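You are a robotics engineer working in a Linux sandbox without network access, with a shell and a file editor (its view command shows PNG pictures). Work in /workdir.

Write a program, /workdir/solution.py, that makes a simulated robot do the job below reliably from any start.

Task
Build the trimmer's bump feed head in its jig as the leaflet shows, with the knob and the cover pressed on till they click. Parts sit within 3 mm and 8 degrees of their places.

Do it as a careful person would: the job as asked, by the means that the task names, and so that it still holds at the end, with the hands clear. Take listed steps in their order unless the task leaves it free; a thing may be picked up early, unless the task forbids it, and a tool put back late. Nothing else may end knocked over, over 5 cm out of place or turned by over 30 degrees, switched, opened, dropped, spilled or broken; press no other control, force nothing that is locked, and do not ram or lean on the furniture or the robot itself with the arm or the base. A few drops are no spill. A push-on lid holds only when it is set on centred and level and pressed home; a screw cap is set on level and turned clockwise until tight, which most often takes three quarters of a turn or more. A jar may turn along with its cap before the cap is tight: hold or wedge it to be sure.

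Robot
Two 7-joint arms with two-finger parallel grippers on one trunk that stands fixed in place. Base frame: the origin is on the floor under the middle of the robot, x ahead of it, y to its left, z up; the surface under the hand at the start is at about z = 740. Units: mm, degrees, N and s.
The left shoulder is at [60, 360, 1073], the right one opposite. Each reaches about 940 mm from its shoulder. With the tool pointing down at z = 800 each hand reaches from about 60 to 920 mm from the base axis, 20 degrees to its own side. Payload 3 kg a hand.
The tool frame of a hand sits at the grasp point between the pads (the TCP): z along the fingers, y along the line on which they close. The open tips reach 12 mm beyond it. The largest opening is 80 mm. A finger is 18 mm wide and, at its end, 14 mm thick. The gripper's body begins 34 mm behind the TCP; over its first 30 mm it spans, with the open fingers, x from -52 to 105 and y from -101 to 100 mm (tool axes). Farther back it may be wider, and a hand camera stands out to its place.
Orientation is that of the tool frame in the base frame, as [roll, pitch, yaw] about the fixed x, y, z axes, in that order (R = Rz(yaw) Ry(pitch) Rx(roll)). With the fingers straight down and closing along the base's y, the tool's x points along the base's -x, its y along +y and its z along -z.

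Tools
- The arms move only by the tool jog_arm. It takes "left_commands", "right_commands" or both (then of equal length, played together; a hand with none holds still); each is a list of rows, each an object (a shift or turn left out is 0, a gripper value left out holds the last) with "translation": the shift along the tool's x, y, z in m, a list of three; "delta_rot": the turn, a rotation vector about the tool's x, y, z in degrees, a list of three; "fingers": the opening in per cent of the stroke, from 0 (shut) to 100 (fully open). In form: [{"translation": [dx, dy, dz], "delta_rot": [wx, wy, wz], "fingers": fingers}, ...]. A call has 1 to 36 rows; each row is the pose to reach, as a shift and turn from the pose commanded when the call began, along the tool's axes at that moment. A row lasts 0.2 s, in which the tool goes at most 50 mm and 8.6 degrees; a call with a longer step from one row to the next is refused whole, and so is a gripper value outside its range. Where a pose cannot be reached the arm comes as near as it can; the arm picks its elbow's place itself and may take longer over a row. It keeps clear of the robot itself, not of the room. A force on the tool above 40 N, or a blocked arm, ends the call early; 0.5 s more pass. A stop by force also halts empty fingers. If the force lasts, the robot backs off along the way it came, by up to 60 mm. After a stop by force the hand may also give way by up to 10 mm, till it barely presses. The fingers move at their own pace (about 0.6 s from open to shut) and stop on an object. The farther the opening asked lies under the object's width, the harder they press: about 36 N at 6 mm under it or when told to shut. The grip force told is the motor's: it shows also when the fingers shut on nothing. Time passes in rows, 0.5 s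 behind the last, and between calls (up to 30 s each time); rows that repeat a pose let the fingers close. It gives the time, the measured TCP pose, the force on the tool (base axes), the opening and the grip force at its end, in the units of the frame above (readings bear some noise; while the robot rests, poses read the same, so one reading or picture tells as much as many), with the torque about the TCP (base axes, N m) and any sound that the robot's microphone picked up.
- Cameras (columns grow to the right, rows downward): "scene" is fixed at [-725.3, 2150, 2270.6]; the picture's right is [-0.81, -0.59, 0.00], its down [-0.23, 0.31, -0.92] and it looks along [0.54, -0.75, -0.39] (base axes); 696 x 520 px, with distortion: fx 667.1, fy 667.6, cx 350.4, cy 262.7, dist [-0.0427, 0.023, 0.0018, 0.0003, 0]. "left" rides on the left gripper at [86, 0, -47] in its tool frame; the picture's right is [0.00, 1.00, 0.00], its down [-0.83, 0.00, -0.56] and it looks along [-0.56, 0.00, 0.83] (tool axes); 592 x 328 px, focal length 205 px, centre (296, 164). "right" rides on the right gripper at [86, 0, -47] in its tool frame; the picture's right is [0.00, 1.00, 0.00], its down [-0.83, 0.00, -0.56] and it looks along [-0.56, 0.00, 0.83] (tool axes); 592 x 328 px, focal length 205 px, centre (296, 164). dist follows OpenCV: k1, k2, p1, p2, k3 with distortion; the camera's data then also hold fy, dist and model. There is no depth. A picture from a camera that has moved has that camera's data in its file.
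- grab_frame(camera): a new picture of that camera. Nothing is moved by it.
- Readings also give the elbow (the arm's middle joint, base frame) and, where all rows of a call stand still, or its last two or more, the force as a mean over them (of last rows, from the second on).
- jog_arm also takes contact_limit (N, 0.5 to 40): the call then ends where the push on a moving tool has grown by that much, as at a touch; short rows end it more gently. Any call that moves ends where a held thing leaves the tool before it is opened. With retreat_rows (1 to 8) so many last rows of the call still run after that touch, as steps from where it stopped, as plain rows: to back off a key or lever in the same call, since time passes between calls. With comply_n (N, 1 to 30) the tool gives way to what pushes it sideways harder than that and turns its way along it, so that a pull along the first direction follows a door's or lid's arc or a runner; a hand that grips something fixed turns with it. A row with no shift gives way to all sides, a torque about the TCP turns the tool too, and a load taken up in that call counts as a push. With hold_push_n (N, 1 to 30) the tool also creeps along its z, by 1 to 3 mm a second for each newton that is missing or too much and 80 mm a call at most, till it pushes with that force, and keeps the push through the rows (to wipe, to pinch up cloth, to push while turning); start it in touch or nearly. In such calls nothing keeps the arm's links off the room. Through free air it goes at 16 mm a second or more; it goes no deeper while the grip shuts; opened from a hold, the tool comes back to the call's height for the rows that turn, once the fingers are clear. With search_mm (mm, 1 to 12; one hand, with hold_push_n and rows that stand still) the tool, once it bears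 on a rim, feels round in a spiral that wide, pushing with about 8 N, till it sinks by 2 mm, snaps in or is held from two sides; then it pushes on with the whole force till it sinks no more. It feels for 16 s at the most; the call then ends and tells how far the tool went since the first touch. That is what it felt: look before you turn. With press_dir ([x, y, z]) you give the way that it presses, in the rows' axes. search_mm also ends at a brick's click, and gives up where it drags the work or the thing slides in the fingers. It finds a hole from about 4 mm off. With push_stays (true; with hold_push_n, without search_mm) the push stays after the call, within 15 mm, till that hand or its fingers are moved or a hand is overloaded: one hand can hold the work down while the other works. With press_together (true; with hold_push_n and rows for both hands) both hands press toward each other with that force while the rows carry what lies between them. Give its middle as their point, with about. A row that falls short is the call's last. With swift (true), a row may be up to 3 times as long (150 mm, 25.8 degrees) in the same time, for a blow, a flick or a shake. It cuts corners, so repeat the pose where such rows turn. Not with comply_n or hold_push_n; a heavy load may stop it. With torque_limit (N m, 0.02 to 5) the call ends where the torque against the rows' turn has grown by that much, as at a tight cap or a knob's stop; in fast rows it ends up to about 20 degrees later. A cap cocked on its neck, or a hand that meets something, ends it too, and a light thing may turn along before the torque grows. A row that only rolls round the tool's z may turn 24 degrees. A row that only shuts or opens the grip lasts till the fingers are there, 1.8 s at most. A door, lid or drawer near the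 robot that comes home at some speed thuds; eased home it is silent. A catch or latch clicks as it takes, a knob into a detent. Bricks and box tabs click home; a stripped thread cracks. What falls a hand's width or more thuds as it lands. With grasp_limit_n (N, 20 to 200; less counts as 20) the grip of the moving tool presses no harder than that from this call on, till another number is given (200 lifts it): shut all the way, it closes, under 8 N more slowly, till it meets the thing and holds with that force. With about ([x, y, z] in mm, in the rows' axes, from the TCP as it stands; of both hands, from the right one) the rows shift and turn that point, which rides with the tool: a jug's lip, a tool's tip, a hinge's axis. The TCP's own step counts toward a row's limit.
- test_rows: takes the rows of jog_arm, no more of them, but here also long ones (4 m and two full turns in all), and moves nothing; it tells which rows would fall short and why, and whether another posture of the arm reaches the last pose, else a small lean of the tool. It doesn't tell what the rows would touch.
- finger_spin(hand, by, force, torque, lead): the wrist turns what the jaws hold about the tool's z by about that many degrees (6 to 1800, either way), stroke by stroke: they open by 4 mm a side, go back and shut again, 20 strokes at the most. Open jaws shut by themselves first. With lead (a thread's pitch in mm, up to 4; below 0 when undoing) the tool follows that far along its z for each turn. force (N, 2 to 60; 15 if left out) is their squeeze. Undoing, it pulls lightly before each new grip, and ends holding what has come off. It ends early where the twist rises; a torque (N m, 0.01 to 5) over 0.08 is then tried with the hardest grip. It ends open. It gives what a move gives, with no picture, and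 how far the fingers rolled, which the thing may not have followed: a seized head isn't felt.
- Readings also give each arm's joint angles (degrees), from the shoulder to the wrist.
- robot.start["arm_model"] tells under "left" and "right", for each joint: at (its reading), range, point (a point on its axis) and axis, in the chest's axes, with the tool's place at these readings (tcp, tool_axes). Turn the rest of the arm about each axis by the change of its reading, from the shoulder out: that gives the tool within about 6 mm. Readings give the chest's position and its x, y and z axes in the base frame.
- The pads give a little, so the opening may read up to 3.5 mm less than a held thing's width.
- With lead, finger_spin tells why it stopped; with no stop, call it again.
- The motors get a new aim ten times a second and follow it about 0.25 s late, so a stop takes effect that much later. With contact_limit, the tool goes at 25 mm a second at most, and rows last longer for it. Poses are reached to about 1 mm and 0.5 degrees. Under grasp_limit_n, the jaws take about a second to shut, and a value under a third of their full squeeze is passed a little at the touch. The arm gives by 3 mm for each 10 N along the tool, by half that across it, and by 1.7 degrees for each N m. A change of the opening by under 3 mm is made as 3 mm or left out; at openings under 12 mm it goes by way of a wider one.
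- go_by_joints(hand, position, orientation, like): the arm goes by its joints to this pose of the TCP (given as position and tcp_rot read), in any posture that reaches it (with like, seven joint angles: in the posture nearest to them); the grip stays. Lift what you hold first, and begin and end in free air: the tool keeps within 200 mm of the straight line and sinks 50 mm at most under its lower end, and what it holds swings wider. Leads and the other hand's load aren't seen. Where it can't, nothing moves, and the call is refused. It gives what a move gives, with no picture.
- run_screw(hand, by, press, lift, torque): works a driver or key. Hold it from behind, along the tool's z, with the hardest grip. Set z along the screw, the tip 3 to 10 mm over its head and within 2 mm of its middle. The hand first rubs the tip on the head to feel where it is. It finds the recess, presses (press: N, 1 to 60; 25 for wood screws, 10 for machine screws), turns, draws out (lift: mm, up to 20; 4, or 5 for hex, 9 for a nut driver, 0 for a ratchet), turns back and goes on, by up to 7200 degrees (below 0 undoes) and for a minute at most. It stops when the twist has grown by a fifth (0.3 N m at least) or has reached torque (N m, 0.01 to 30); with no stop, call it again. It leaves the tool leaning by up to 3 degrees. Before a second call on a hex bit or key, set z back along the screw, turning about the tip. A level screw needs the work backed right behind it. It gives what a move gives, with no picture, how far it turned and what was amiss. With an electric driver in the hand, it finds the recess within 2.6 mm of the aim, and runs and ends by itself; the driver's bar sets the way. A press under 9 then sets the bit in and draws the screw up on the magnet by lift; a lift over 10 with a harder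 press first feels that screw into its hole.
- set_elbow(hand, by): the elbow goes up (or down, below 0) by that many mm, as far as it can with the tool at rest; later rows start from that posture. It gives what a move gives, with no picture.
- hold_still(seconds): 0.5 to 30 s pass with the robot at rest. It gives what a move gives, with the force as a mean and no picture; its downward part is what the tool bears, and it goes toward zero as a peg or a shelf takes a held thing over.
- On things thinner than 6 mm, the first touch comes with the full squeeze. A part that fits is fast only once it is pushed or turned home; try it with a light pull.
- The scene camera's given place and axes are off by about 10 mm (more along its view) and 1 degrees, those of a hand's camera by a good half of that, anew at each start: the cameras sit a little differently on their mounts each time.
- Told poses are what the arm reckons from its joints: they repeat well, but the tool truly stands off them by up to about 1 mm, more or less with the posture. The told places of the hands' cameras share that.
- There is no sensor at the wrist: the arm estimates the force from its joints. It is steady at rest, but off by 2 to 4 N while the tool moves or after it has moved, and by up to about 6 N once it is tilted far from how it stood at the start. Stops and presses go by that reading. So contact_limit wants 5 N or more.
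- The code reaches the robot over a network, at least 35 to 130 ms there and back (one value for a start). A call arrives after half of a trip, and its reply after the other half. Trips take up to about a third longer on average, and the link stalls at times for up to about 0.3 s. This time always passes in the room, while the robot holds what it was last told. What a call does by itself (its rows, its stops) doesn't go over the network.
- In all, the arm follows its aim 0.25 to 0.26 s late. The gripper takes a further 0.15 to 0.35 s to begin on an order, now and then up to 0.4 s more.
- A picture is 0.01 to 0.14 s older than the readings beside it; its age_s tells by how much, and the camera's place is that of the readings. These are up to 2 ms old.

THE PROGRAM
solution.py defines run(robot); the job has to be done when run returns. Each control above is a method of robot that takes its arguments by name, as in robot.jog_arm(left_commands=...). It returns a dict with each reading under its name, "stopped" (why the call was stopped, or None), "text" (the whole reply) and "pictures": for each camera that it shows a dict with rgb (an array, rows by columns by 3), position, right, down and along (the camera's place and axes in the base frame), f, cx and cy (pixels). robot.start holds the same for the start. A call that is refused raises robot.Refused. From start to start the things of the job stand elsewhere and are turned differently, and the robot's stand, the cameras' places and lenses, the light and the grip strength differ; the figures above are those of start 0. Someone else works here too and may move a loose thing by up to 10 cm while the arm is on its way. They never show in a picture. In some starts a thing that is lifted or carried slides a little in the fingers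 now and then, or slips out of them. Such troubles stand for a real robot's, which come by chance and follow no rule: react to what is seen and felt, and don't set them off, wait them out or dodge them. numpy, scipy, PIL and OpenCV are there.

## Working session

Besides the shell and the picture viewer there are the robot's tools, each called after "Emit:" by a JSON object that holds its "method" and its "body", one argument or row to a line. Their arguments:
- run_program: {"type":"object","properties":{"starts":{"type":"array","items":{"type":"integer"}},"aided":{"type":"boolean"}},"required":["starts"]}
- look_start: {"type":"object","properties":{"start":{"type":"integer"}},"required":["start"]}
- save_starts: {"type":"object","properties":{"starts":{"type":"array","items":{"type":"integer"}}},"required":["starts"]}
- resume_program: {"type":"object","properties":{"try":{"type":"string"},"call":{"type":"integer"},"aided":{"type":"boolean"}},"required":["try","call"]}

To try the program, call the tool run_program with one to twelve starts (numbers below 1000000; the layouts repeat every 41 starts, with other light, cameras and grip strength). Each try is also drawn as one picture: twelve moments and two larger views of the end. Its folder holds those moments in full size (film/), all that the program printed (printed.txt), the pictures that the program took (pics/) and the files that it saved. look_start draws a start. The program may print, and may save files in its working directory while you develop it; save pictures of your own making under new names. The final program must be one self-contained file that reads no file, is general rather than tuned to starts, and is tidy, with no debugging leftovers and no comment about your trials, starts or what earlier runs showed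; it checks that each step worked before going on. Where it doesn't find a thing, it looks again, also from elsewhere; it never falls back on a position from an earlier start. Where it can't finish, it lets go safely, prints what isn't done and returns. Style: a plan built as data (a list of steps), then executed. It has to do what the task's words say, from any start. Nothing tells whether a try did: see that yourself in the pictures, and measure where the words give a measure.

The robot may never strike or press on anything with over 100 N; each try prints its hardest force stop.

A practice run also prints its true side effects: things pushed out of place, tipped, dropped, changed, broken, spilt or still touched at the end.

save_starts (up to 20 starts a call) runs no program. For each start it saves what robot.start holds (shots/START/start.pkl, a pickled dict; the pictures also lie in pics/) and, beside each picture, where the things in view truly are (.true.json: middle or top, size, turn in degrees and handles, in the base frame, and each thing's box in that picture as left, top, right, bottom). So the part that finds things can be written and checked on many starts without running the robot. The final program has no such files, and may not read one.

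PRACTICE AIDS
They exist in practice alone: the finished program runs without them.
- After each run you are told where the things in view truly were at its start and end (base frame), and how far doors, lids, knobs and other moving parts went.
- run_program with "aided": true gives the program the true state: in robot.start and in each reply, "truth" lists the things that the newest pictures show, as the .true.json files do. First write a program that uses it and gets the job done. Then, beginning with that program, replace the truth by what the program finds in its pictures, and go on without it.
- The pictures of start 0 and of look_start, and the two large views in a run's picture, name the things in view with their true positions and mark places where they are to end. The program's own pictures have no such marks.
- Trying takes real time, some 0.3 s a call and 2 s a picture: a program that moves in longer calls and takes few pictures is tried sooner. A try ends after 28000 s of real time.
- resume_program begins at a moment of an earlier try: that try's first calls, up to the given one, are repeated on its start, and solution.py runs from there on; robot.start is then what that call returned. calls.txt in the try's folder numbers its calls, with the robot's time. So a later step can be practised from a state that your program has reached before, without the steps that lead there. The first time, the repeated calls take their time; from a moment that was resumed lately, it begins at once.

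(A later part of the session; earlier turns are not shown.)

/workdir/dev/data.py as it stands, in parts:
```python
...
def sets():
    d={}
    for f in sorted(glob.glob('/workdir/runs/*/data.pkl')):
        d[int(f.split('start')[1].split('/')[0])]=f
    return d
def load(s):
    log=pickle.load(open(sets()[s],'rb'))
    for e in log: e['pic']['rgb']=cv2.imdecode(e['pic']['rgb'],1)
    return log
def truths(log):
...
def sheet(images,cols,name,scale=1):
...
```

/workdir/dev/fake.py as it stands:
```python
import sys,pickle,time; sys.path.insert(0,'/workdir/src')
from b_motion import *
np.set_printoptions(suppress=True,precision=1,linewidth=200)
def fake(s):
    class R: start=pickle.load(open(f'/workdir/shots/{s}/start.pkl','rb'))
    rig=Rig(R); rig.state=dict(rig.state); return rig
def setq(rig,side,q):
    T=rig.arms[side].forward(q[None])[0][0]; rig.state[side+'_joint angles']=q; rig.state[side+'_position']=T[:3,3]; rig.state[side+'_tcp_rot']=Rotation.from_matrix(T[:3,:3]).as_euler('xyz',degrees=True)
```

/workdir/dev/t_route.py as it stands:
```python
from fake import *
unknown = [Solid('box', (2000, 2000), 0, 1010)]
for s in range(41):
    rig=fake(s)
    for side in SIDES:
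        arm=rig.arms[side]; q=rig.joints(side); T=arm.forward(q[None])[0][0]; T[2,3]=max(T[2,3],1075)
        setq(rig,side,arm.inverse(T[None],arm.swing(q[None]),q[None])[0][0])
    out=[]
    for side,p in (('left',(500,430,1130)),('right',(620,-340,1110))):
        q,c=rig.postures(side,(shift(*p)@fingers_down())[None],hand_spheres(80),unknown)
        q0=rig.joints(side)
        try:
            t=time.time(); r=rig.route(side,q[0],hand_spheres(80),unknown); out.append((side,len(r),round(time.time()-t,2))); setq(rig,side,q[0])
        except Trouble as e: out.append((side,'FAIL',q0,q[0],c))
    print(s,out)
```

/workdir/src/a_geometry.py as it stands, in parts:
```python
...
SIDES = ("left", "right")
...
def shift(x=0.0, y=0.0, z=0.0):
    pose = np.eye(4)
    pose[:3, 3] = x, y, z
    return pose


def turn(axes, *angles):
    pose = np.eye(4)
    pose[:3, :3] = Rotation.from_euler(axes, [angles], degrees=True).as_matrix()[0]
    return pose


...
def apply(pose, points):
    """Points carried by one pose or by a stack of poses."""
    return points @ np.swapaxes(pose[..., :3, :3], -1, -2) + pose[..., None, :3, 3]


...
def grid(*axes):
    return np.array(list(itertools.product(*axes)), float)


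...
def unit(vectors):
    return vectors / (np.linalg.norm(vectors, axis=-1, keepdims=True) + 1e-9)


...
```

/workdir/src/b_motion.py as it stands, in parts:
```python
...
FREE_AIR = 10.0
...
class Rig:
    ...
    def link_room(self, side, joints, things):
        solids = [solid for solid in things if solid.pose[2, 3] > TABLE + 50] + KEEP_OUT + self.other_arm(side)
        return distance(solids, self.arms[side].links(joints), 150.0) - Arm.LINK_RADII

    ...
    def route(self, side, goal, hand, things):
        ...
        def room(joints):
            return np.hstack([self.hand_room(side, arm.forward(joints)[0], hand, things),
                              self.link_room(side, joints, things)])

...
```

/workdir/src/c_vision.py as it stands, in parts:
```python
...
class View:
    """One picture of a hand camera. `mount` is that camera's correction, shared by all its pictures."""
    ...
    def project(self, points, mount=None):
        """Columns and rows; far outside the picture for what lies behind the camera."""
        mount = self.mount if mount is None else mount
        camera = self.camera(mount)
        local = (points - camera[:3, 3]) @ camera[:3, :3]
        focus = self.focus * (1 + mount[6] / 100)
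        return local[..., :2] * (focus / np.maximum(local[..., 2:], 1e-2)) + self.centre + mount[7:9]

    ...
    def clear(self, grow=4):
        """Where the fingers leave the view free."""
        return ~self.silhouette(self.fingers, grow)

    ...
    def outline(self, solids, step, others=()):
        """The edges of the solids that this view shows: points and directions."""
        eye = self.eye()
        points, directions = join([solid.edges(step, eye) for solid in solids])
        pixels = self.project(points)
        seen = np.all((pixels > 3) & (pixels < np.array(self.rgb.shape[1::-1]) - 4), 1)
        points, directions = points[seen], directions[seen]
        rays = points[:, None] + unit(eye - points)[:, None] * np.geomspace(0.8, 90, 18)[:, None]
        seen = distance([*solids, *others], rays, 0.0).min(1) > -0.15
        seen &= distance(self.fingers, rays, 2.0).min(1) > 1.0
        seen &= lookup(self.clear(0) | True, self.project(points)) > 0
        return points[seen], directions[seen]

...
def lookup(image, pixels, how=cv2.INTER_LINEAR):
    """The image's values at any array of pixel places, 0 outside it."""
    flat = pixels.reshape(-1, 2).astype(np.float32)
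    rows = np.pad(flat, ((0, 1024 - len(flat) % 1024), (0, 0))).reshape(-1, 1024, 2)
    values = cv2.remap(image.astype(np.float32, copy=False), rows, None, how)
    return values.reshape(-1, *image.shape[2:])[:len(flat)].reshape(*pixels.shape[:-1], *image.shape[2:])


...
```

Emit:
{"method": "run_program", "body": {
  "starts": [124,130,134,143,144,147,148,151,153,156,157,161],
  "aided": true
}}

```text
start 124: the program ran to its end; ended at 168 s after 115 calls; force stops 0; side effects: none; picture: runs/018_start124/film.png
truly, at the start (base frame, mm): arbor bolt middle [647.0, 53.0, 746.0], turned 178.0 degrees; line eyelet middle [773.0, -74.0, 763.0], turned -125.0 degrees; line eyelet middle [765.0, 137.0, 763.0], turned 90.0 degrees; bump spring middle [628.0, -30.0, 753.0], turned 173.0 degrees; wound line spool middle [813.0, 286.0, 768.0], turned -111.0 degrees; bump knob middle [689.0, -108.0, 767.0], turned 78.0 degrees; trimmer head cover middle [795.0, -150.0, 769.0], turned -90.0 degrees; trimmer head housing middle [745.0, 30.0, 776.0], turned -90.0 degrees; trimmer head kit board middle [765.0, 30.0, 758.0], turned -90.0 degrees; orange t-shirt middle [734.0, -372.0, 777.0], its own corners (two of the hem, then the upper outer ends) [[663.0, -371.0, 741.0], [733.0, -358.0, 742.0], [786.0, -461.0, 741.0], [685.0, -298.0, 742.0]], the middle of its top edge [823.0, -383.0, 745.0], 18% lying open
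truly, at the end (base frame, mm): arbor bolt middle [647.0, 53.0, 746.0], turned 178.0 degrees; line eyelet middle [773.0, -74.0, 763.0], turned -125.0 degrees; line eyelet middle [765.0, 137.0, 763.0], turned 90.0 degrees; bump spring middle [628.0, -30.0, 753.0], turned 173.0 degrees; wound line spool middle [813.0, 286.0, 768.0], turned -111.0 degrees; bump knob middle [689.0, -108.0, 767.0], turned 78.0 degrees; trimmer head cover middle [795.0, -150.0, 769.0], turned -90.0 degrees; trimmer head housing middle [745.0, 30.0, 776.0], turned -90.0 degrees; trimmer head kit board middle [765.0, 30.0, 758.0], turned -90.0 degrees; bump feed head leaflet middle [1025.0, 42.0, 873.0], turned -85.0 degrees; orange t-shirt middle [734.0, -372.0, 777.0], its own corners (two of the hem, then the upper outer ends) [[663.0, -371.0, 741.0], [733.0, -358.0, 742.0], [786.0, -461.0, 741.0], [685.0, -298.0, 742.0]], the middle of its top edge [823.0, -383.0, 745.0], 18% lying open

start 130: the program ran to its end; ended at 177 s after 119 calls; force stops 0; side effects: none; picture: runs/018_start130/film.png
truly, at the start (base frame, mm): arbor bolt middle [780.0, -170.0, 770.0], turned -132.0 degrees; line eyelet middle [861.0, -127.0, 763.0], turned -121.0 degrees; line eyelet middle [623.0, -169.0, 749.0], turned -112.0 degrees; bump spring middle [618.0, -124.0, 753.0], turned -156.0 degrees; wound line spool middle [841.0, 187.0, 768.0], turned -5.0 degrees; bump knob middle [833.0, -298.0, 767.0], turned -85.0 degrees; trimmer head cover middle [720.0, -269.0, 763.0], turned 6.0 degrees; orange t-shirt middle [734.0, -472.0, 777.0], its own corners (two of the hem, then the upper outer ends) [[662.0, -471.0, 741.0], [733.0, -458.0, 742.0], [786.0, -561.0,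 741.0], [685.0, -398.0, 742.0]], the middle of its top edge [823.0, -483.0, 745.0], 18% lying open; trimmer head housing middle [745.0, -70.0, 776.0], turned -90.0 degrees; trimmer head kit board middle [765.0, -70.0, 758.0], turned -90.0 degrees
truly, at the end (base frame, mm): arbor bolt middle [780.0, -170.0, 770.0], turned -132.0 degrees; line eyelet middle [861.0, -127.0, 763.0], turned -121.0 degrees; line eyelet middle [623.0, -169.0, 749.0], turned -112.0 degrees; bump spring middle [618.0, -124.0, 753.0], turned -156.0 degrees; wound line spool middle [841.0, 187.0, 768.0], turned -5.0 degrees; bump knob middle [833.0, -298.0, 767.0], turned -85.0 degrees; trimmer head cover middle [720.0, -269.0, 763.0], turned 6.0 degrees; trimmer head housing middle [745.0, -70.0, 776.0], turned -90.0 degrees; trimmer head kit board middle [765.0, -70.0, 758.0], turned -90.0 degrees; bump feed head leaflet middle [1010.0, -59.0, 873.0], turned -90.0 degrees; orange t-shirt middle [734.0, -472.0, 777.0], its own corners (two of the hem, then the upper outer ends) [[662.0, -471.0, 741.0], [733.0, -458.0, 742.0], [786.0, -561.0, 741.0], [685.0, -398.0, 742.0]], the middle of its top edge [823.0, -483.0, 745.0], 18% lying open

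start 134: the program ran to its end; ended at 174 s after 107 calls; force stops 0; side effects: none; picture: runs/018_start134/film.png
truly, at the start (base frame, mm): arbor bolt middle [641.0, -178.0, 770.0], turned -62.0 degrees; line eyelet middle [841.0, 92.0, 744.0], turned -92.0 degrees; line eyelet middle [691.0, 88.0, 763.0], turned 167.0 degrees; bump spring middle [653.0, 213.0, 752.0], turned -9.0 degrees; wound line spool middle [750.0, 110.0, 772.0], turned -90.0 degrees; bump knob middle [596.0, 36.0, 761.0], turned -27.0 degrees; trimmer head cover middle [775.0, -188.0, 763.0], turned -74.0 degrees; orange t-shirt middle [684.0, -472.0, 777.0], its own corners (two of the hem, then the upper outer ends) [[612.0, -471.0, 741.0], [683.0, -458.0, 742.0], [736.0, -561.0, 741.0], [635.0, -398.0, 742.0]], the middle of its top edge [773.0, -483.0, 745.0], 18% lying open; trimmer head housing middle [695.0, -70.0, 776.0], turned -90.0 degrees; trimmer head kit board middle [715.0, -70.0, 758.0], turned -90.0 degrees
truly, at the end (base frame, mm): arbor bolt middle [641.0, -178.0, 770.0], turned -62.0 degrees; line eyelet middle [841.0, 92.0, 744.0], turned -92.0 degrees; line eyelet middle [691.0, 88.0, 763.0], turned 167.0 degrees; bump spring middle [653.0, 213.0, 752.0], turned -9.0 degrees; wound line spool middle [750.0, 110.0, 772.0], turned -90.0 degrees; bump knob middle [596.0, 36.0, 761.0], turned -27.0 degrees; trimmer head cover middle [775.0, -188.0, 763.0], turned -74.0 degrees; trimmer head housing middle [695.0, -70.0, 776.0], turned -90.0 degrees; trimmer head kit board middle [715.0, -70.0, 758.0], turned -90.0 degrees; orange t-shirt middle [684.0, -472.0, 777.0], its own corners (two of the hem, then the upper outer ends) [[612.0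, -471.0, 741.0], [683.0, -458.0, 742.0], [736.0, -561.0, 741.0], [635.0, -398.0, 742.0]], the middle of its top edge [773.0, -483.0, 745.0], 18% lying open; bump feed head leaflet middle [952.0, -51.0, 873.0], turned -89.0 degrees
FEW VIEWS line eyelet0 [841.0, 92.0, 744.0] 1

start 143: the program ran to its end; ended at 176 s after 118 calls; force stops 0; side effects: none; picture: runs/018_start143/film.png
truly, at the start (base frame, mm): arbor bolt middle [572.0, -148.0, 756.0], turned 19.0 degrees; line eyelet middle [803.0, -143.0, 744.0], turned -11.0 degrees; line eyelet middle [697.0, -75.0, 763.0], turned -105.0 degrees; bump spring middle [658.0, 96.0, 767.0], turned 114.0 degrees; wound line spool middle [641.0, -211.0, 772.0], turned -178.0 degrees; bump knob middle [808.0, 129.0, 761.0], turned 34.0 degrees; trimmer head cover middle [655.0, 200.0, 769.0], turned 90.0 degrees; bump feed head leaflet middle [436.0, 4.0, 873.0], turned 89.0 degrees; orange t-shirt middle [715.0, 422.0, 777.0], its own corners (two of the hem, then the upper outer ends) [[787.0, 421.0, 741.0], [717.0, 408.0, 742.0], [664.0, 511.0, 741.0], [765.0, 348.0, 742.0]], the middle of its top edge [627.0, 433.0, 745.0], 18% lying open; trimmer head housing middle [705.0, 20.0, 776.0], turned 90.0 degrees; trimmer head kit board middle [685.0, 20.0, 758.0], turned 90.0 degrees
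truly, at the end (base frame, mm): arbor bolt middle [572.0, -148.0, 756.0], turned 19.0 degrees; line eyelet middle [803.0, -143.0, 744.0], turned -11.0 degrees; line eyelet middle [697.0, -75.0, 763.0], turned -105.0 degrees; bump spring middle [617.0, 25.0, 767.0], turned 117.0 degrees; wound line spool middle [641.0, -211.0, 772.0], turned -178.0 degrees; bump knob middle [808.0, 129.0, 761.0], turned 34.0 degrees; trimmer head cover middle [655.0, 200.0, 769.0], turned 90.0 degrees; trimmer head kit board middle [685.0, 20.0, 758.0], turned 90.0 degrees; trimmer head housing middle [705.0, 20.0, 776.0], turned 90.0 degrees; orange t-shirt middle [715.0, 422.0, 777.0], its own corners (two of the hem, then the upper outer ends) [[787.0, 421.0, 741.0], [717.0, 408.0, 742.0], [664.0, 511.0, 741.0], [765.0, 348.0, 742.0]], the middle of its top edge [627.0, 433.0, 745.0], 18% lying open; bump feed head leaflet middle [436.0, 4.0, 873.0], turned 89.0 degrees

start 144: the program ran to its end; ended at 171 s after 110 calls; force stops 0; side effects: none; picture: runs/018_start144/film.png
truly, at the start (base frame, mm): arbor bolt middle [709.0, -87.0, 774.0], turned 27.0 degrees; line eyelet middle [654.0, -45.0, 749.0], turned -50.0 degrees; line eyelet middle [671.0, 66.0, 763.0], turned 30.0 degrees; bump spring middle [896.0, 289.0, 752.0], turned 125.0 degrees; wound line spool middle [614.0, 173.0, 758.0], turned 72.0 degrees; bump knob middle [683.0, -156.0, 767.0], turned -115.0 degrees; trimmer head cover middle [795.0, -150.0, 769.0], turned -90.0 degrees; orange t-shirt middle [734.0, -372.0, 777.0], its own corners (two of the hem, then the upper outer ends) [[663.0, -371.0, 741.0], [733.0, -358.0, 742.0], [786.0, -461.0, 741.0], [685.0, -298.0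, 742.0]], the middle of its top edge [823.0, -383.0, 745.0], 18% lying open; trimmer head housing middle [745.0, 30.0, 776.0], turned -90.0 degrees
truly, at the end (base frame, mm): arbor bolt middle [709.0, -87.0, 774.0], turned 27.0 degrees; line eyelet middle [654.0, -45.0, 749.0], turned -50.0 degrees; line eyelet middle [671.0, 66.0, 763.0], turned 30.0 degrees; bump spring middle [896.0, 289.0, 752.0], turned 125.0 degrees; wound line spool middle [614.0, 173.0, 758.0], turned 72.0 degrees; bump knob middle [683.0, -156.0, 767.0], turned -115.0 degrees; trimmer head cover middle [795.0, -150.0, 769.0], turned -90.0 degrees; bump feed head leaflet middle [1018.0, 48.0, 873.0], turned -90.0 degrees; trimmer head housing middle [745.0, 30.0, 776.0], turned -90.0 degrees; trimmer head kit board middle [765.0, 30.0, 758.0], turned -90.0 degrees; orange t-shirt middle [734.0, -372.0, 777.0], its own corners (two of the hem, then the upper outer ends) [[663.0, -371.0, 741.0], [733.0, -358.0, 742.0], [786.0, -461.0, 741.0], [685.0, -298.0, 742.0]], the middle of its top edge [823.0, -383.0, 745.0], 18% lying open

start 147: the program crashed; ended at 4 s after 3 calls; force stops 0; side effects: none; picture: runs/018_start147/film.png
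truly, at the start (base frame, mm): arbor bolt middle [563.0, -197.0, 756.0], turned 151.0 degrees; line eyelet middle [783.0, 100.0, 763.0], turned 33.0 degrees; line eyelet middle [663.0, 1.0, 763.0], turned -173.0 degrees; bump spring middle [800.0, -225.0, 767.0], turned 99.0 degrees; wound line spool middle [584.0, 50.0, 766.0], turned -29.0 degrees; bump knob middle [595.0, -68.0, 761.0], turned 38.0 degrees; trimmer head cover middle [655.0, -290.0, 767.0], turned -14.0 degrees; trimmer head housing middle [695.0, -120.0, 776.0], turned -90.0 degrees; trimmer head kit board middle [715.0, -120.0, 758.0], turned -90.0 degrees; orange t-shirt middle [684.0, -522.0, 777.0], its own corners (two of the hem, then the upper outer ends) [[612.0, -521.0, 741.0], [683.0, -508.0, 742.0], [736.0, -611.0, 741.0], [635.0, -448.0, 742.0]], the middle of its top edge [773.0, -533.0, 745.0], 18% lying open
truly, at the end (base frame, mm): arbor bolt middle [563.0, -197.0, 756.0], turned 151.0 degrees; line eyelet middle [783.0, 100.0, 763.0], turned 33.0 degrees; line eyelet middle [663.0, 1.0, 763.0], turned -173.0 degrees; bump spring middle [800.0, -225.0, 767.0], turned 99.0 degrees; wound line spool middle [584.0, 50.0, 766.0], turned -29.0 degrees; bump knob middle [595.0, -68.0, 761.0], turned 38.0 degrees; trimmer head cover middle [655.0, -290.0, 767.0], turned -14.0 degrees; trimmer head housing middle [695.0, -120.0, 776.0], turned -90.0 degrees
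Traceback (most recent call last):
  File "solution.py", line 549, in run
    park(side, unknown)
    ~~~~^^^^^^^^^^^^^^^
  File "solution.py", line 534, in park
    if np.linalg.norm(rig.tool(side)[:3, 3] - spots[b]) > 5: go(side, q[b], things)
                                                             ~~^^^^^^^^^^^^^^^^^^^^
  File "solution.py", line 527, in go
    rig.travel(side, q, things)
    ~~~~~~~~~~^^^^^^^^^^^^^^^^^
  File "solution.py", line 386, in travel
    for joints in self.route(side, goal, hand_spheres(self.gap(side), load), things):
                  ~~~~~~~~~~^^^^^^^^^^^^^^^^^^^^^^^^^^^^^^^^^^^^^^^^^^^^^^^^^^^^^^^^
  File "solution.py", line 383, in route
    raise Trouble(f"the {side} arm has no free way")
<run_path>.Trouble: the right arm has no free way

start 148: the program ran to its end; ended at 170 s after 119 calls; force stops 0; side effects: none; picture: runs/018_start148/film.png
truly, at the start (base frame, mm): arbor bolt middle [834.0, -66.0, 746.0], turned -94.0 degrees; line eyelet middle [774.0, 203.0, 763.0], turned 127.0 degrees; line eyelet middle [756.0, 157.0, 763.0], turned -39.0 degrees; bump spring middle [599.0, 170.0, 753.0], turned -106.0 degrees; wound line spool middle [771.0, 285.0, 769.0], turned -133.0 degrees; bump knob middle [597.0, -69.0, 762.0], turned -25.0 degrees; trimmer head cover middle [745.0, -150.0, 769.0], turned -90.0 degrees; orange t-shirt middle [684.0, -372.0, 777.0], its own corners (two of the hem, then the upper outer ends) [[613.0, -371.0, 741.0], [683.0, -358.0, 742.0], [736.0, -461.0, 741.0], [635.0, -297.0, 742.0]], the middle of its top edge [773.0, -383.0, 745.0], 18% lying open; trimmer head housing middle [695.0, 30.0, 776.0], turned -90.0 degrees; trimmer head kit board middle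 [715.0, 30.0, 758.0], turned -90.0 degrees
truly, at the end (base frame, mm): arbor bolt middle [834.0, -66.0, 746.0], turned -94.0 degrees; line eyelet middle [774.0, 203.0, 763.0], turned 127.0 degrees; line eyelet middle [756.0, 157.0, 763.0], turned -39.0 degrees; bump spring middle [599.0, 170.0, 753.0], turned -106.0 degrees; wound line spool middle [771.0, 285.0, 769.0], turned -133.0 degrees; bump knob middle [597.0, -69.0, 762.0], turned -25.0 degrees; trimmer head cover middle [745.0, -150.0, 769.0], turned -90.0 degrees; trimmer head housing middle [695.0, 30.0, 776.0], turned -90.0 degrees; trimmer head kit board middle [715.0, 30.0, 758.0], turned -90.0 degrees; bump feed head leaflet middle [973.0, 48.0, 873.0], turned -92.0 degrees; orange t-shirt middle [684.0, -372.0, 777.0], its own corners (two of the hem, then the upper outer ends) [[613.0, -371.0, 741.0], [683.0, -358.0, 742.0], [736.0, -461.0, 741.0], [635.0, -297.0, 742.0]], the middle of its top edge [773.0, -383.0, 745.0], 18% lying open

start 151: the program ran to its end; ended at 185 s after 119 calls; force stops 0; side effects: none; picture: runs/018_start151/film.png
truly, at the start (base frame, mm): arbor bolt middle [531.0, 48.0, 756.0], turned -49.0 degrees; line eyelet middle [635.0, 180.0, 749.0], turned -116.0 degrees; line eyelet middle [519.0, 172.0, 749.0], turned -58.0 degrees; bump spring middle [652.0, 18.0, 767.0], turned -30.0 degrees; wound line spool middle [700.0, 110.0, 772.0], turned -90.0 degrees; bump knob middle [736.0, -325.0, 762.0], turned 28.0 degrees; trimmer head cover middle [601.0, -275.0, 760.0], turned -167.0 degrees; trimmer head housing middle [645.0, -70.0, 776.0], turned -90.0 degrees; trimmer head kit board middle [665.0, -70.0, 758.0], turned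 -90.0 degrees; orange t-shirt middle [634.0, -472.0, 777.0], its own corners (two of the hem, then the upper outer ends) [[562.0, -471.0, 741.0], [633.0, -458.0, 742.0], [686.0, -561.0, 741.0], [585.0, -398.0, 742.0]], the middle of its top edge [723.0, -483.0, 745.0], 18% lying open; bump feed head leaflet middle [899.0, -61.0, 873.0], turned -88.0 degrees
truly, at the end (base frame, mm): arbor bolt middle [531.0, 48.0, 756.0], turned -49.0 degrees; line eyelet middle [635.0, 180.0, 749.0], turned -116.0 degrees; line eyelet middle [519.0, 172.0, 749.0], turned -58.0 degrees; bump spring middle [652.0, 18.0, 767.0], turned -30.0 degrees; wound line spool middle [700.0, 110.0, 772.0], turned -90.0 degrees; bump knob middle [736.0, -325.0, 762.0], turned 28.0 degrees; trimmer head cover middle [601.0, -275.0, 760.0], turned -167.0 degrees; trimmer head housing middle [645.0, -70.0, 776.0], turned -90.0 degrees; trimmer head kit board middle [665.0, -70.0, 758.0], turned -90.0 degrees; bump feed head leaflet middle [899.0, -61.0, 873.0], turned -88.0 degrees; orange t-shirt middle [634.0, -472.0, 777.0], its own corners (two of the hem, then the upper outer ends) [[562.0, -471.0, 741.0], [633.0, -458.0, 742.0], [686.0, -561.0, 741.0], [585.0, -398.0, 742.0]], the middle of its top edge [723.0, -483.0, 745.0], 18% lying open

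start 153: the program ran to its end; ended at 177 s after 116 calls; force stops 0; side effects: none; picture: runs/018_start153/film.png
truly, at the start (base frame, mm): arbor bolt middle [589.0, -42.0, 756.0], turned -35.0 degrees; line eyelet middle [822.0, 135.0, 749.0], turned 143.0 degrees; line eyelet middle [716.0, -19.0, 763.0], turned -149.0 degrees; bump spring middle [776.0, 154.0, 752.0], turned -178.0 degrees; wound line spool middle [565.0, 92.0, 758.0], turned 142.0 degrees; bump knob middle [617.0, -219.0, 767.0], turned 120.0 degrees; trimmer head cover middle [672.0, -336.0, 767.0], turned -105.0 degrees; trimmer head housing middle [695.0, -120.0, 776.0], turned -90.0 degrees; trimmer head kit board middle [715.0, -120.0, 758.0], turned -90.0 degrees; orange t-shirt middle [684.0, -522.0, 777.0], its own corners (two of the hem, then the upper outer ends) [[612.0, -521.0, 741.0], [683.0, -508.0, 742.0], [736.0, -611.0, 741.0], [635.0, -448.0, 742.0]], the middle of its top edge [773.0, -533.0, 745.0], 18% lying open
truly, at the end (base frame, mm): arbor bolt middle [589.0, -42.0, 756.0], turned -35.0 degrees; line eyelet middle [822.0, 135.0, 749.0], turned 143.0 degrees; line eyelet middle [716.0, -19.0, 763.0], turned -149.0 degrees; bump spring middle [776.0, 154.0, 752.0], turned -178.0 degrees; wound line spool middle [565.0, 92.0, 758.0], turned 142.0 degrees; bump knob middle [617.0, -219.0, 767.0], turned 120.0 degrees; trimmer head cover middle [672.0, -336.0, 767.0], turned -105.0 degrees; trimmer head housing middle [695.0, -120.0, 776.0], turned -90.0 degrees; trimmer head kit board middle [715.0, -120.0, 758.0], turned -90.0 degrees; bump feed head leaflet middle [983.0, -118.0, 873.0], turned -85.0 degrees; orange t-shirt middle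 [684.0, -522.0, 777.0], its own corners (two of the hem, then the upper outer ends) [[612.0, -521.0, 741.0], [683.0, -508.0, 742.0], [736.0, -611.0, 741.0], [635.0, -448.0, 742.0]], the middle of its top edge [773.0, -533.0, 745.0], 18% lying open

start 156: the program ran to its end; ended at 167 s after 112 calls; force stops 0; side effects: none; picture: runs/018_start156/film.png
truly, at the start (base frame, mm): arbor bolt middle [878.0, -172.0, 756.0], turned -45.0 degrees; line eyelet middle [611.0, 139.0, 749.0], turned 12.0 degrees; line eyelet middle [729.0, 188.0, 744.0], turned -16.0 degrees; bump spring middle [696.0, -210.0, 767.0], turned 151.0 degrees; wound line spool middle [800.0, 110.0, 772.0], turned -90.0 degrees; bump knob middle [616.0, -99.0, 753.0], turned -84.0 degrees; trimmer head cover middle [795.0, -250.0, 769.0], turned -90.0 degrees; orange t-shirt middle [734.0, -472.0, 777.0], its own corners (two of the hem, then the upper outer ends) [[663.0, -471.0, 741.0], [733.0, -458.0, 742.0], [786.0, -561.0, 741.0], [685.0, -397.0, 742.0]], the middle of its top edge [823.0, -483.0, 745.0], 18% lying open; trimmer head housing middle [745.0, -70.0, 776.0], turned -90.0 degrees; trimmer head kit board middle [765.0, -70.0, 758.0], turned -90.0 degrees
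truly, at the end (base frame, mm): arbor bolt middle [878.0, -172.0, 756.0], turned -45.0 degrees; line eyelet middle [611.0, 139.0, 749.0], turned 12.0 degrees; line eyelet middle [729.0, 188.0, 744.0], turned -16.0 degrees; bump spring middle [696.0, -210.0, 767.0], turned 151.0 degrees; wound line spool middle [800.0, 110.0, 772.0], turned -90.0 degrees; bump knob middle [616.0, -99.0, 753.0], turned -84.0 degrees; trimmer head cover middle [795.0, -250.0, 769.0], turned -90.0 degrees; trimmer head housing middle [745.0, -70.0, 776.0], turned -90.0 degrees; trimmer head kit board middle [765.0, -70.0, 758.0], turned -90.0 degrees; orange t-shirt middle [734.0, -472.0, 777.0], its own corners (two of the hem, then the upper outer ends) [[663.0, -471.0, 741.0], [733.0, -458.0, 742.0], [786.0, -561.0, 741.0], [685.0, -397.0, 742.0]], the middle of its top edge [823.0, -483.0, 745.0], 18% lying open; bump feed head leaflet middle [1023.0, -55.0, 873.0], turned -94.0 degrees

start 157: the program ran to its end; ended at 178 s after 120 calls; force stops 0; side effects: none; picture: runs/018_start157/film.png
truly, at the start (base frame, mm): arbor bolt middle [605.0, 73.0, 770.0], turned -34.0 degrees; line eyelet middle [509.0, -259.0, 744.0], turned -92.0 degrees; line eyelet middle [511.0, -231.0, 744.0], turned -171.0 degrees; bump spring middle [653.0, 104.0, 767.0], turned 54.0 degrees; wound line spool middle [600.0, -210.0, 772.0], turned 90.0 degrees; bump knob middle [545.0, 45.0, 767.0], turned -33.0 degrees; trimmer head cover middle [679.0, 195.0, 760.0], turned -159.0 degrees; orange t-shirt middle [665.0, 372.0, 777.0], its own corners (two of the hem, then the upper outer ends) [[737.0, 371.0, 741.0], [667.0, 358.0, 742.0], [614.0, 461.0, 741.0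], [715.0, 298.0, 742.0]], the middle of its top edge [577.0, 383.0, 745.0], 18% lying open; bump feed head leaflet middle [400.0, -45.0, 873.0], turned 90.0 degrees; trimmer head housing middle [655.0, -30.0, 776.0], turned 90.0 degrees; trimmer head kit board middle [635.0, -30.0, 758.0], turned 90.0 degrees
truly, at the end (base frame, mm): arbor bolt middle [605.0, 73.0, 770.0], turned -34.0 degrees; line eyelet middle [509.0, -259.0, 744.0], turned -92.0 degrees; line eyelet middle [511.0, -231.0, 744.0], turned -171.0 degrees; bump spring middle [653.0, 104.0, 767.0], turned 54.0 degrees; wound line spool middle [600.0, -210.0, 772.0], turned 90.0 degrees; bump knob middle [545.0, 45.0, 767.0], turned -33.0 degrees; trimmer head cover middle [679.0, 195.0, 760.0], turned -159.0 degrees; orange t-shirt middle [665.0, 372.0, 777.0], its own corners (two of the hem, then the upper outer ends) [[737.0, 371.0, 741.0], [667.0, 358.0, 742.0], [614.0, 461.0, 741.0], [715.0, 298.0, 742.0]], the middle of its top edge [577.0, 383.0, 745.0], 18% lying open; trimmer head housing middle [655.0, -30.0, 776.0], turned 90.0 degrees; trimmer head kit board middle [635.0, -30.0, 758.0], turned 90.0 degrees; bump feed head leaflet middle [400.0, -45.0, 873.0], turned 90.0 degrees

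start 161: the program ran to its end; ended at 188 s after 114 calls; force stops 0; side effects: none; picture: runs/018_start161/film.png
truly, at the start (base frame, mm): arbor bolt middle [527.0, 21.0, 756.0], turned 118.0 degrees; line eyelet middle [570.0, -133.0, 763.0], turned -9.0 degrees; line eyelet middle [777.0, 136.0, 749.0], turned 150.0 degrees; bump spring middle [666.0, -168.0, 767.0], turned 91.0 degrees; wound line spool middle [575.0, 179.0, 769.0], turned 67.0 degrees; bump knob middle [604.0, -297.0, 767.0], turned 174.0 degrees; trimmer head cover middle [695.0, -250.0, 769.0], turned -90.0 degrees; trimmer head housing middle [645.0, -70.0, 776.0], turned -90.0 degrees; orange t-shirt middle [634.0, -472.0, 777.0], its own corners (two of the hem, then the upper outer ends) [[562.0, -471.0, 741.0], [633.0, -458.0, 742.0], [686.0, -561.0, 741.0], [585.0, -398.0, 742.0]], the middle of its top edge [723.0, -483.0, 745.0], 18% lying open; trimmer head kit board middle [665.0, -70.0, 758.0], turned -90.0 degrees
truly, at the end (base frame, mm): arbor bolt middle [527.0, 21.0, 756.0], turned 118.0 degrees; line eyelet middle [570.0, -133.0, 763.0], turned -9.0 degrees; line eyelet middle [777.0, 136.0, 749.0], turned 150.0 degrees; bump spring middle [666.0, -168.0, 767.0], turned 91.0 degrees; wound line spool middle [575.0, 179.0, 769.0], turned 67.0 degrees; bump knob middle [604.0, -297.0, 767.0], turned 174.0 degrees; trimmer head cover middle [695.0, -250.0, 769.0], turned -90.0 degrees; trimmer head housing middle [645.0, -70.0, 776.0], turned -90.0 degrees; trimmer head kit board middle [665.0, -70.0, 758.0], turned -90.0 degrees; orange t-shirt middle [634.0, -472.0, 777.0], its own corners (two of the hem, then the upper outer ends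) [[562.0, -471.0, 741.0], [633.0, -458.0, 742.0], [686.0, -561.0, 741.0], [585.0, -398.0, 742.0]], the middle of its top edge [723.0, -483.0, 745.0], 18% lying open; bump feed head leaflet middle [938.0, -58.0, 873.0], turned -93.0 degrees
```

```bash
cd /workdir; python3 - <<'EOF'
p='src/b_motion.py'; s=open(p).read()
s=s.replace("                              self.link_room(side, joints, things)])","                              self.link_room(side, joints, things) + FREE_AIR / 2])")
open(p,'w').write(s)
p='src/c_vision.py'; s=open(p).read()
s=s.replace("        seen &= lookup(self.clear(0) | True, self.project(points)) > 0\n","")
open(p,'w').write(s)
EOF
cd dev; python3 t_route.py | grep -c FAIL; cat >> data.py <<'EOF'
def good():
    return [s for s,f in sets().items() if os.path.getsize(f)>1e6]
def views(log,mounts=None):
    from c_vision import View
    mounts=mounts or {s:np.zeros(9) for s in ('left','right')}
    out=[]
    for e in log:
        v=View(e['pic'],e['tool'],e['gap'],mounts[e['side']]); v.tag=e['tag']; v.side=e['side']; v.truth=e['truth']; out.append(v)
    return out
def crop(v,p,half=40,zoom=2,img=None):
    u=v.project(np.array(p,float)); img=v.rgb if img is None else img
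    M=np.array([[zoom,0,half*zoom-zoom*u[0]],[0,zoom,half*zoom-zoom*u[1]]],float)
    return cv2.warpAffine(img,M,(2*half*zoom,)*2,flags=cv2.INTER_CUBIC)
EOF
python3 -c "
from data import *
ims=[]
print(sorted(good()))
for s in sorted(good())[:14]:
    log=load(s); T=truths(log); V=views(log)
    for k in ('bolt','eyelet0','eyelet1','spring'):
        vs=[v for v in V if k in v.tag]
        c=[crop(v,T[k]['centre'],37) for v in vs]
        ims+=c+[np.zeros((148,148,3),np.uint8)]*(3-len(c))
sheet(ims,12,'a')
"
```

```text
0
[123, 124, 125, 127, 128, 130, 131, 132, 133, 134, 135, 138, 141, 142, 143, 144, 148, 151, 153, 156, 157, 161]
```

View /workdir/pics/a.png

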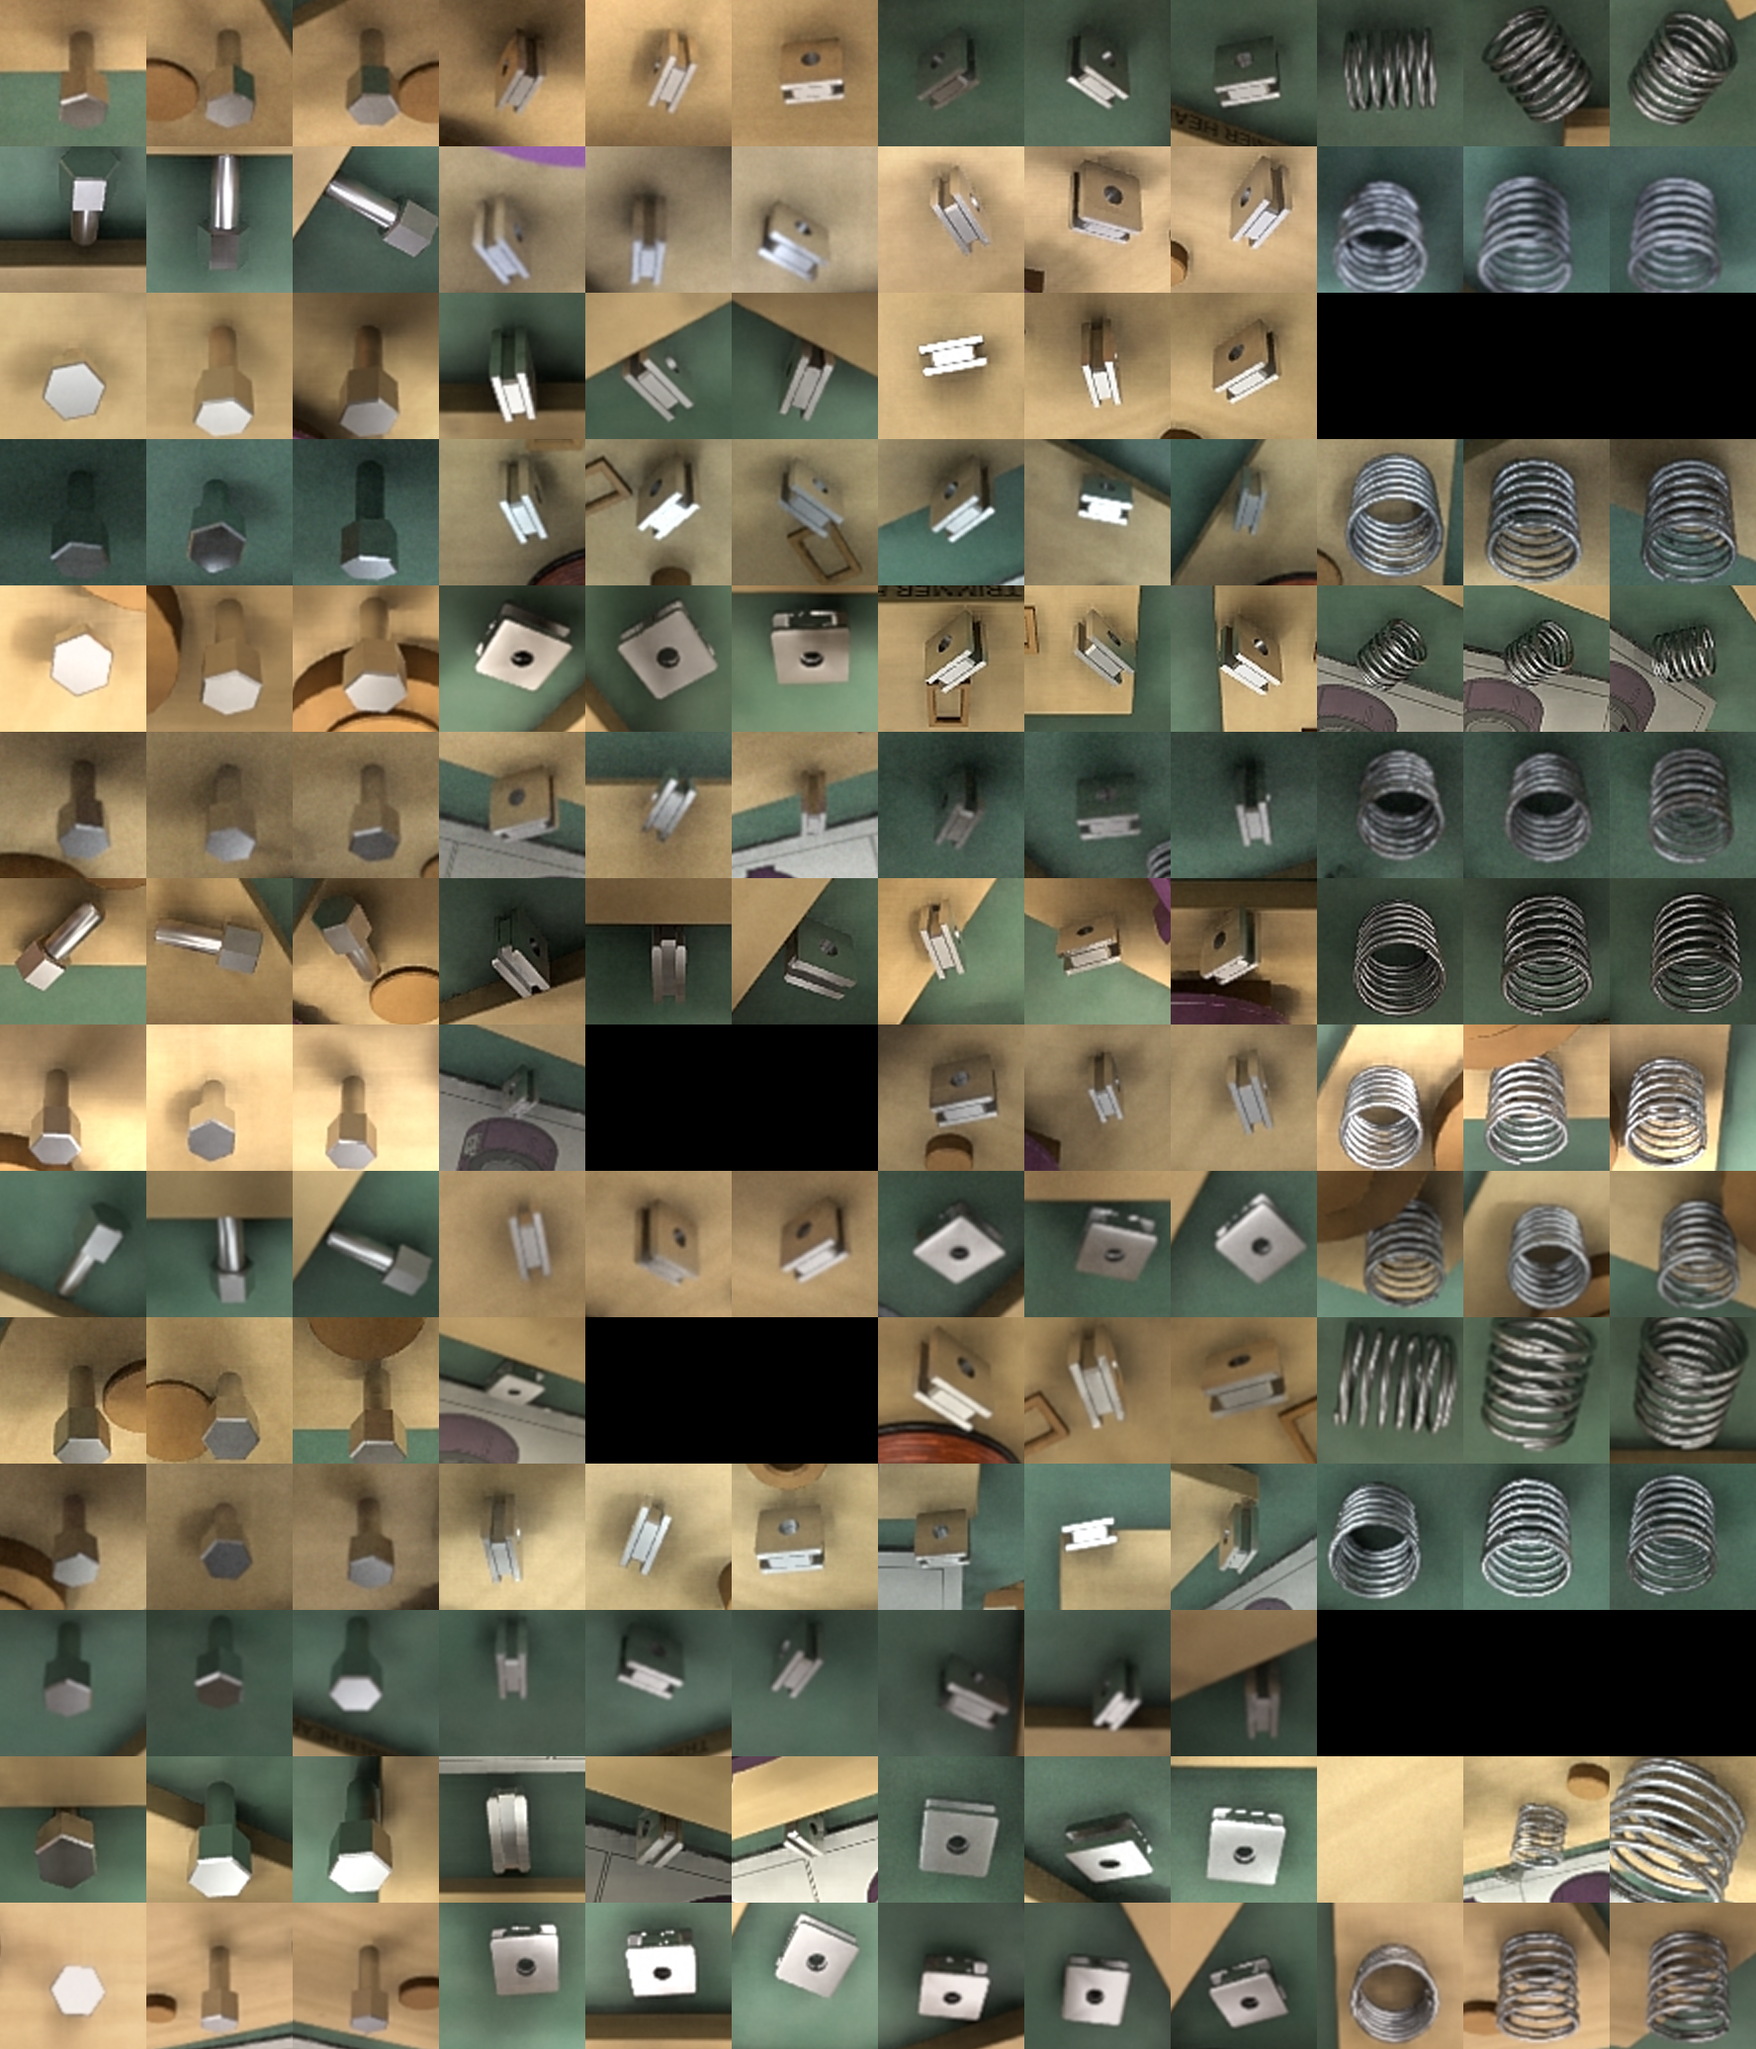

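```bash
cd /workdir/dev; python3 -c "
from data import *
from c_vision import *
for s in sorted(good()):
    log=load(s); V=views(log); T=truths(log)
    first={}
    for i,e in enumerate(log):
        for t in e['truth']:
            k=t['name'].split()[-1]
            if k=='eyelet': continue
            if k in first and np.linalg.norm(np.subtract(first[k],t['centre']))>3: print(s,'moved',k,'at picture',i,e['tag'])
            first[k]=t['centre']
    H=T['housing']; kit=shift(*H['centre'][:2])@turn('z',H['yaw']+90)
    out=[]
    for side in SIDES:
        v=[v for v in V if v.side==side][0]
        wood=np.median(lookup(v.rgb,v.project(apply(kit,grid(np.arange(-60,100,10),np.arange(-220,220,10),[754])))),0)
        green=np.median(lookup(v.rgb,v.project(apply(kit,grid(np.arange(-200,-100,10),np.arange(-220,220,10),[740])))),0)
        n=unit(np.cross(wood,green))
        out+=[wood.round(),green.round(),(n*100).round(),round(float(n.sum()/3**.5),3)]
    print(s,*out)
"
```

```text
123 [175. 146. 104.] [100. 121. 101.] [ 22. -72.  65.] 0.085 [168. 137.  99.] [108. 128. 104.] [ 16. -70.  69.] 0.089
124 [217. 184. 148.] [124. 152. 135.] [ 16. -73.  67.] 0.058 [201. 181. 152.] [132. 171. 163.] [ 21. -75.  62.] 0.044
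125 moved knob at picture 22 bump knob
125 [196. 166. 121.] [104. 128. 106.] [ 19. -71.  68.] 0.088 [168. 141. 101.] [ 96. 119.  98.] [ 18. -71.  68.] 0.092
127 [178. 160. 124.] [ 88. 119. 106.] [ 21. -73.  65.] 0.073 [167. 151. 122.] [ 89. 120. 108.] [ 17. -73.  67.] 0.064
128 [214. 182. 131.] [131. 157. 130.] [ 22. -73.  65.] 0.084 [231. 190. 132.] [120. 140. 112.] [ 19. -71.  68.] 0.094
130 [163. 140. 102.] [ 95. 119. 101.] [ 21. -72.  66.] 0.083 [163. 138. 104.] [ 88. 112.  97.] [ 19. -72.  66.] 0.075
131 [146. 117.  84.] [ 92. 106.  88.] [ 20. -72.  66.] 0.08 [228. 185. 128.] [118. 140. 110.] [ 18. -70.  69.] 0.1
132 moved spool at picture 34 wound line spool
132 [169. 146. 109.] [102. 127. 111.] [ 22. -73.  64.] 0.073 [254. 233. 174.] [137. 167. 143.] [ 25. -74.  62.] 0.078
133 [182. 153. 111.] [104. 126. 108.] [ 22. -73.  65.] 0.078 [176. 149. 110.] [ 99. 125. 105.] [ 19. -71.  67.] 0.085
134 [158. 127.  91.] [114. 138. 111.] [ 15. -69.  71.] 0.095 [185. 156. 111.] [105. 131. 106.] [ 17. -70.  69.] 0.097
135 moved knob at picture 26 bump knob
135 [183. 159. 128.] [120. 156. 136.] [ 13. -71.  70.] 0.067 [148. 124.  96.] [ 78. 100.  85.] [ 12. -69.  71.] 0.077
138 [165. 139. 106.] [ 94. 116. 100.] [ 18. -72.  67.] 0.072 [157. 129.  97.] [ 91. 112.  95.] [ 18. -72.  67.] 0.076
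141 moved spring at picture 31 bump spring
141 [191. 160. 123.] [114. 145. 122.] [ 12. -69.  71.] 0.08 [180. 152. 109.] [115. 143. 117.] [ 19. -71.  68.] 0.092
142 [206. 169. 129.] [105. 124. 105.] [ 15. -71.  69.] 0.074 [251. 210. 164.] [158. 186. 160.] [ 16. -72.  68.] 0.069
143 moved spring at picture 30 bump spring
143 moved spring at picture 31 bump spring
143 [173. 144. 101.] [ 89. 108.  86.] [ 18. -70.  70.] 0.1 [148. 123.  89.] [ 82. 100.  81.] [ 15. -69.  70.] 0.094
144 [196. 157. 124.] [111. 129. 111.] [ 12. -70.  70.] 0.068 [188. 158. 121.] [115. 141. 124.] [ 19. -73.  66.] 0.067
148 [185. 163. 124.] [ 99. 128. 112.] [ 21. -73.  65.] 0.073 [175. 150. 113.] [ 99. 127. 108.] [ 18. -72.  67.] 0.079
151 [158. 124.  90.] [ 98. 113.  92.] [ 15. -70.  70.] 0.09 [200. 175. 129.] [102. 133. 110.] [ 16. -70.  70.] 0.091
153 [209. 173. 132.] [134. 159. 139.] [ 20. -74.  64.] 0.065 [210. 183. 142.] [112. 143. 123.] [ 16. -71.  68.] 0.075
156 [169. 142. 103.] [ 99. 121. 100.] [ 19. -71.  68.] 0.087 [181. 153. 117.] [103. 130. 111.] [ 16. -71.  69.] 0.077
157 [171. 147. 109.] [ 89. 117.  97.] [ 15. -69.  71.] 0.091 [195. 169. 126.] [109. 139. 115.] [ 16. -70.  70.] 0.088
161 [157. 131.  96.] [ 92. 111.  93.] [ 20. -72.  66.] 0.081 [196. 155. 109.] [ 95. 110.  87.] [ 17. -70.  70.] 0.095
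```

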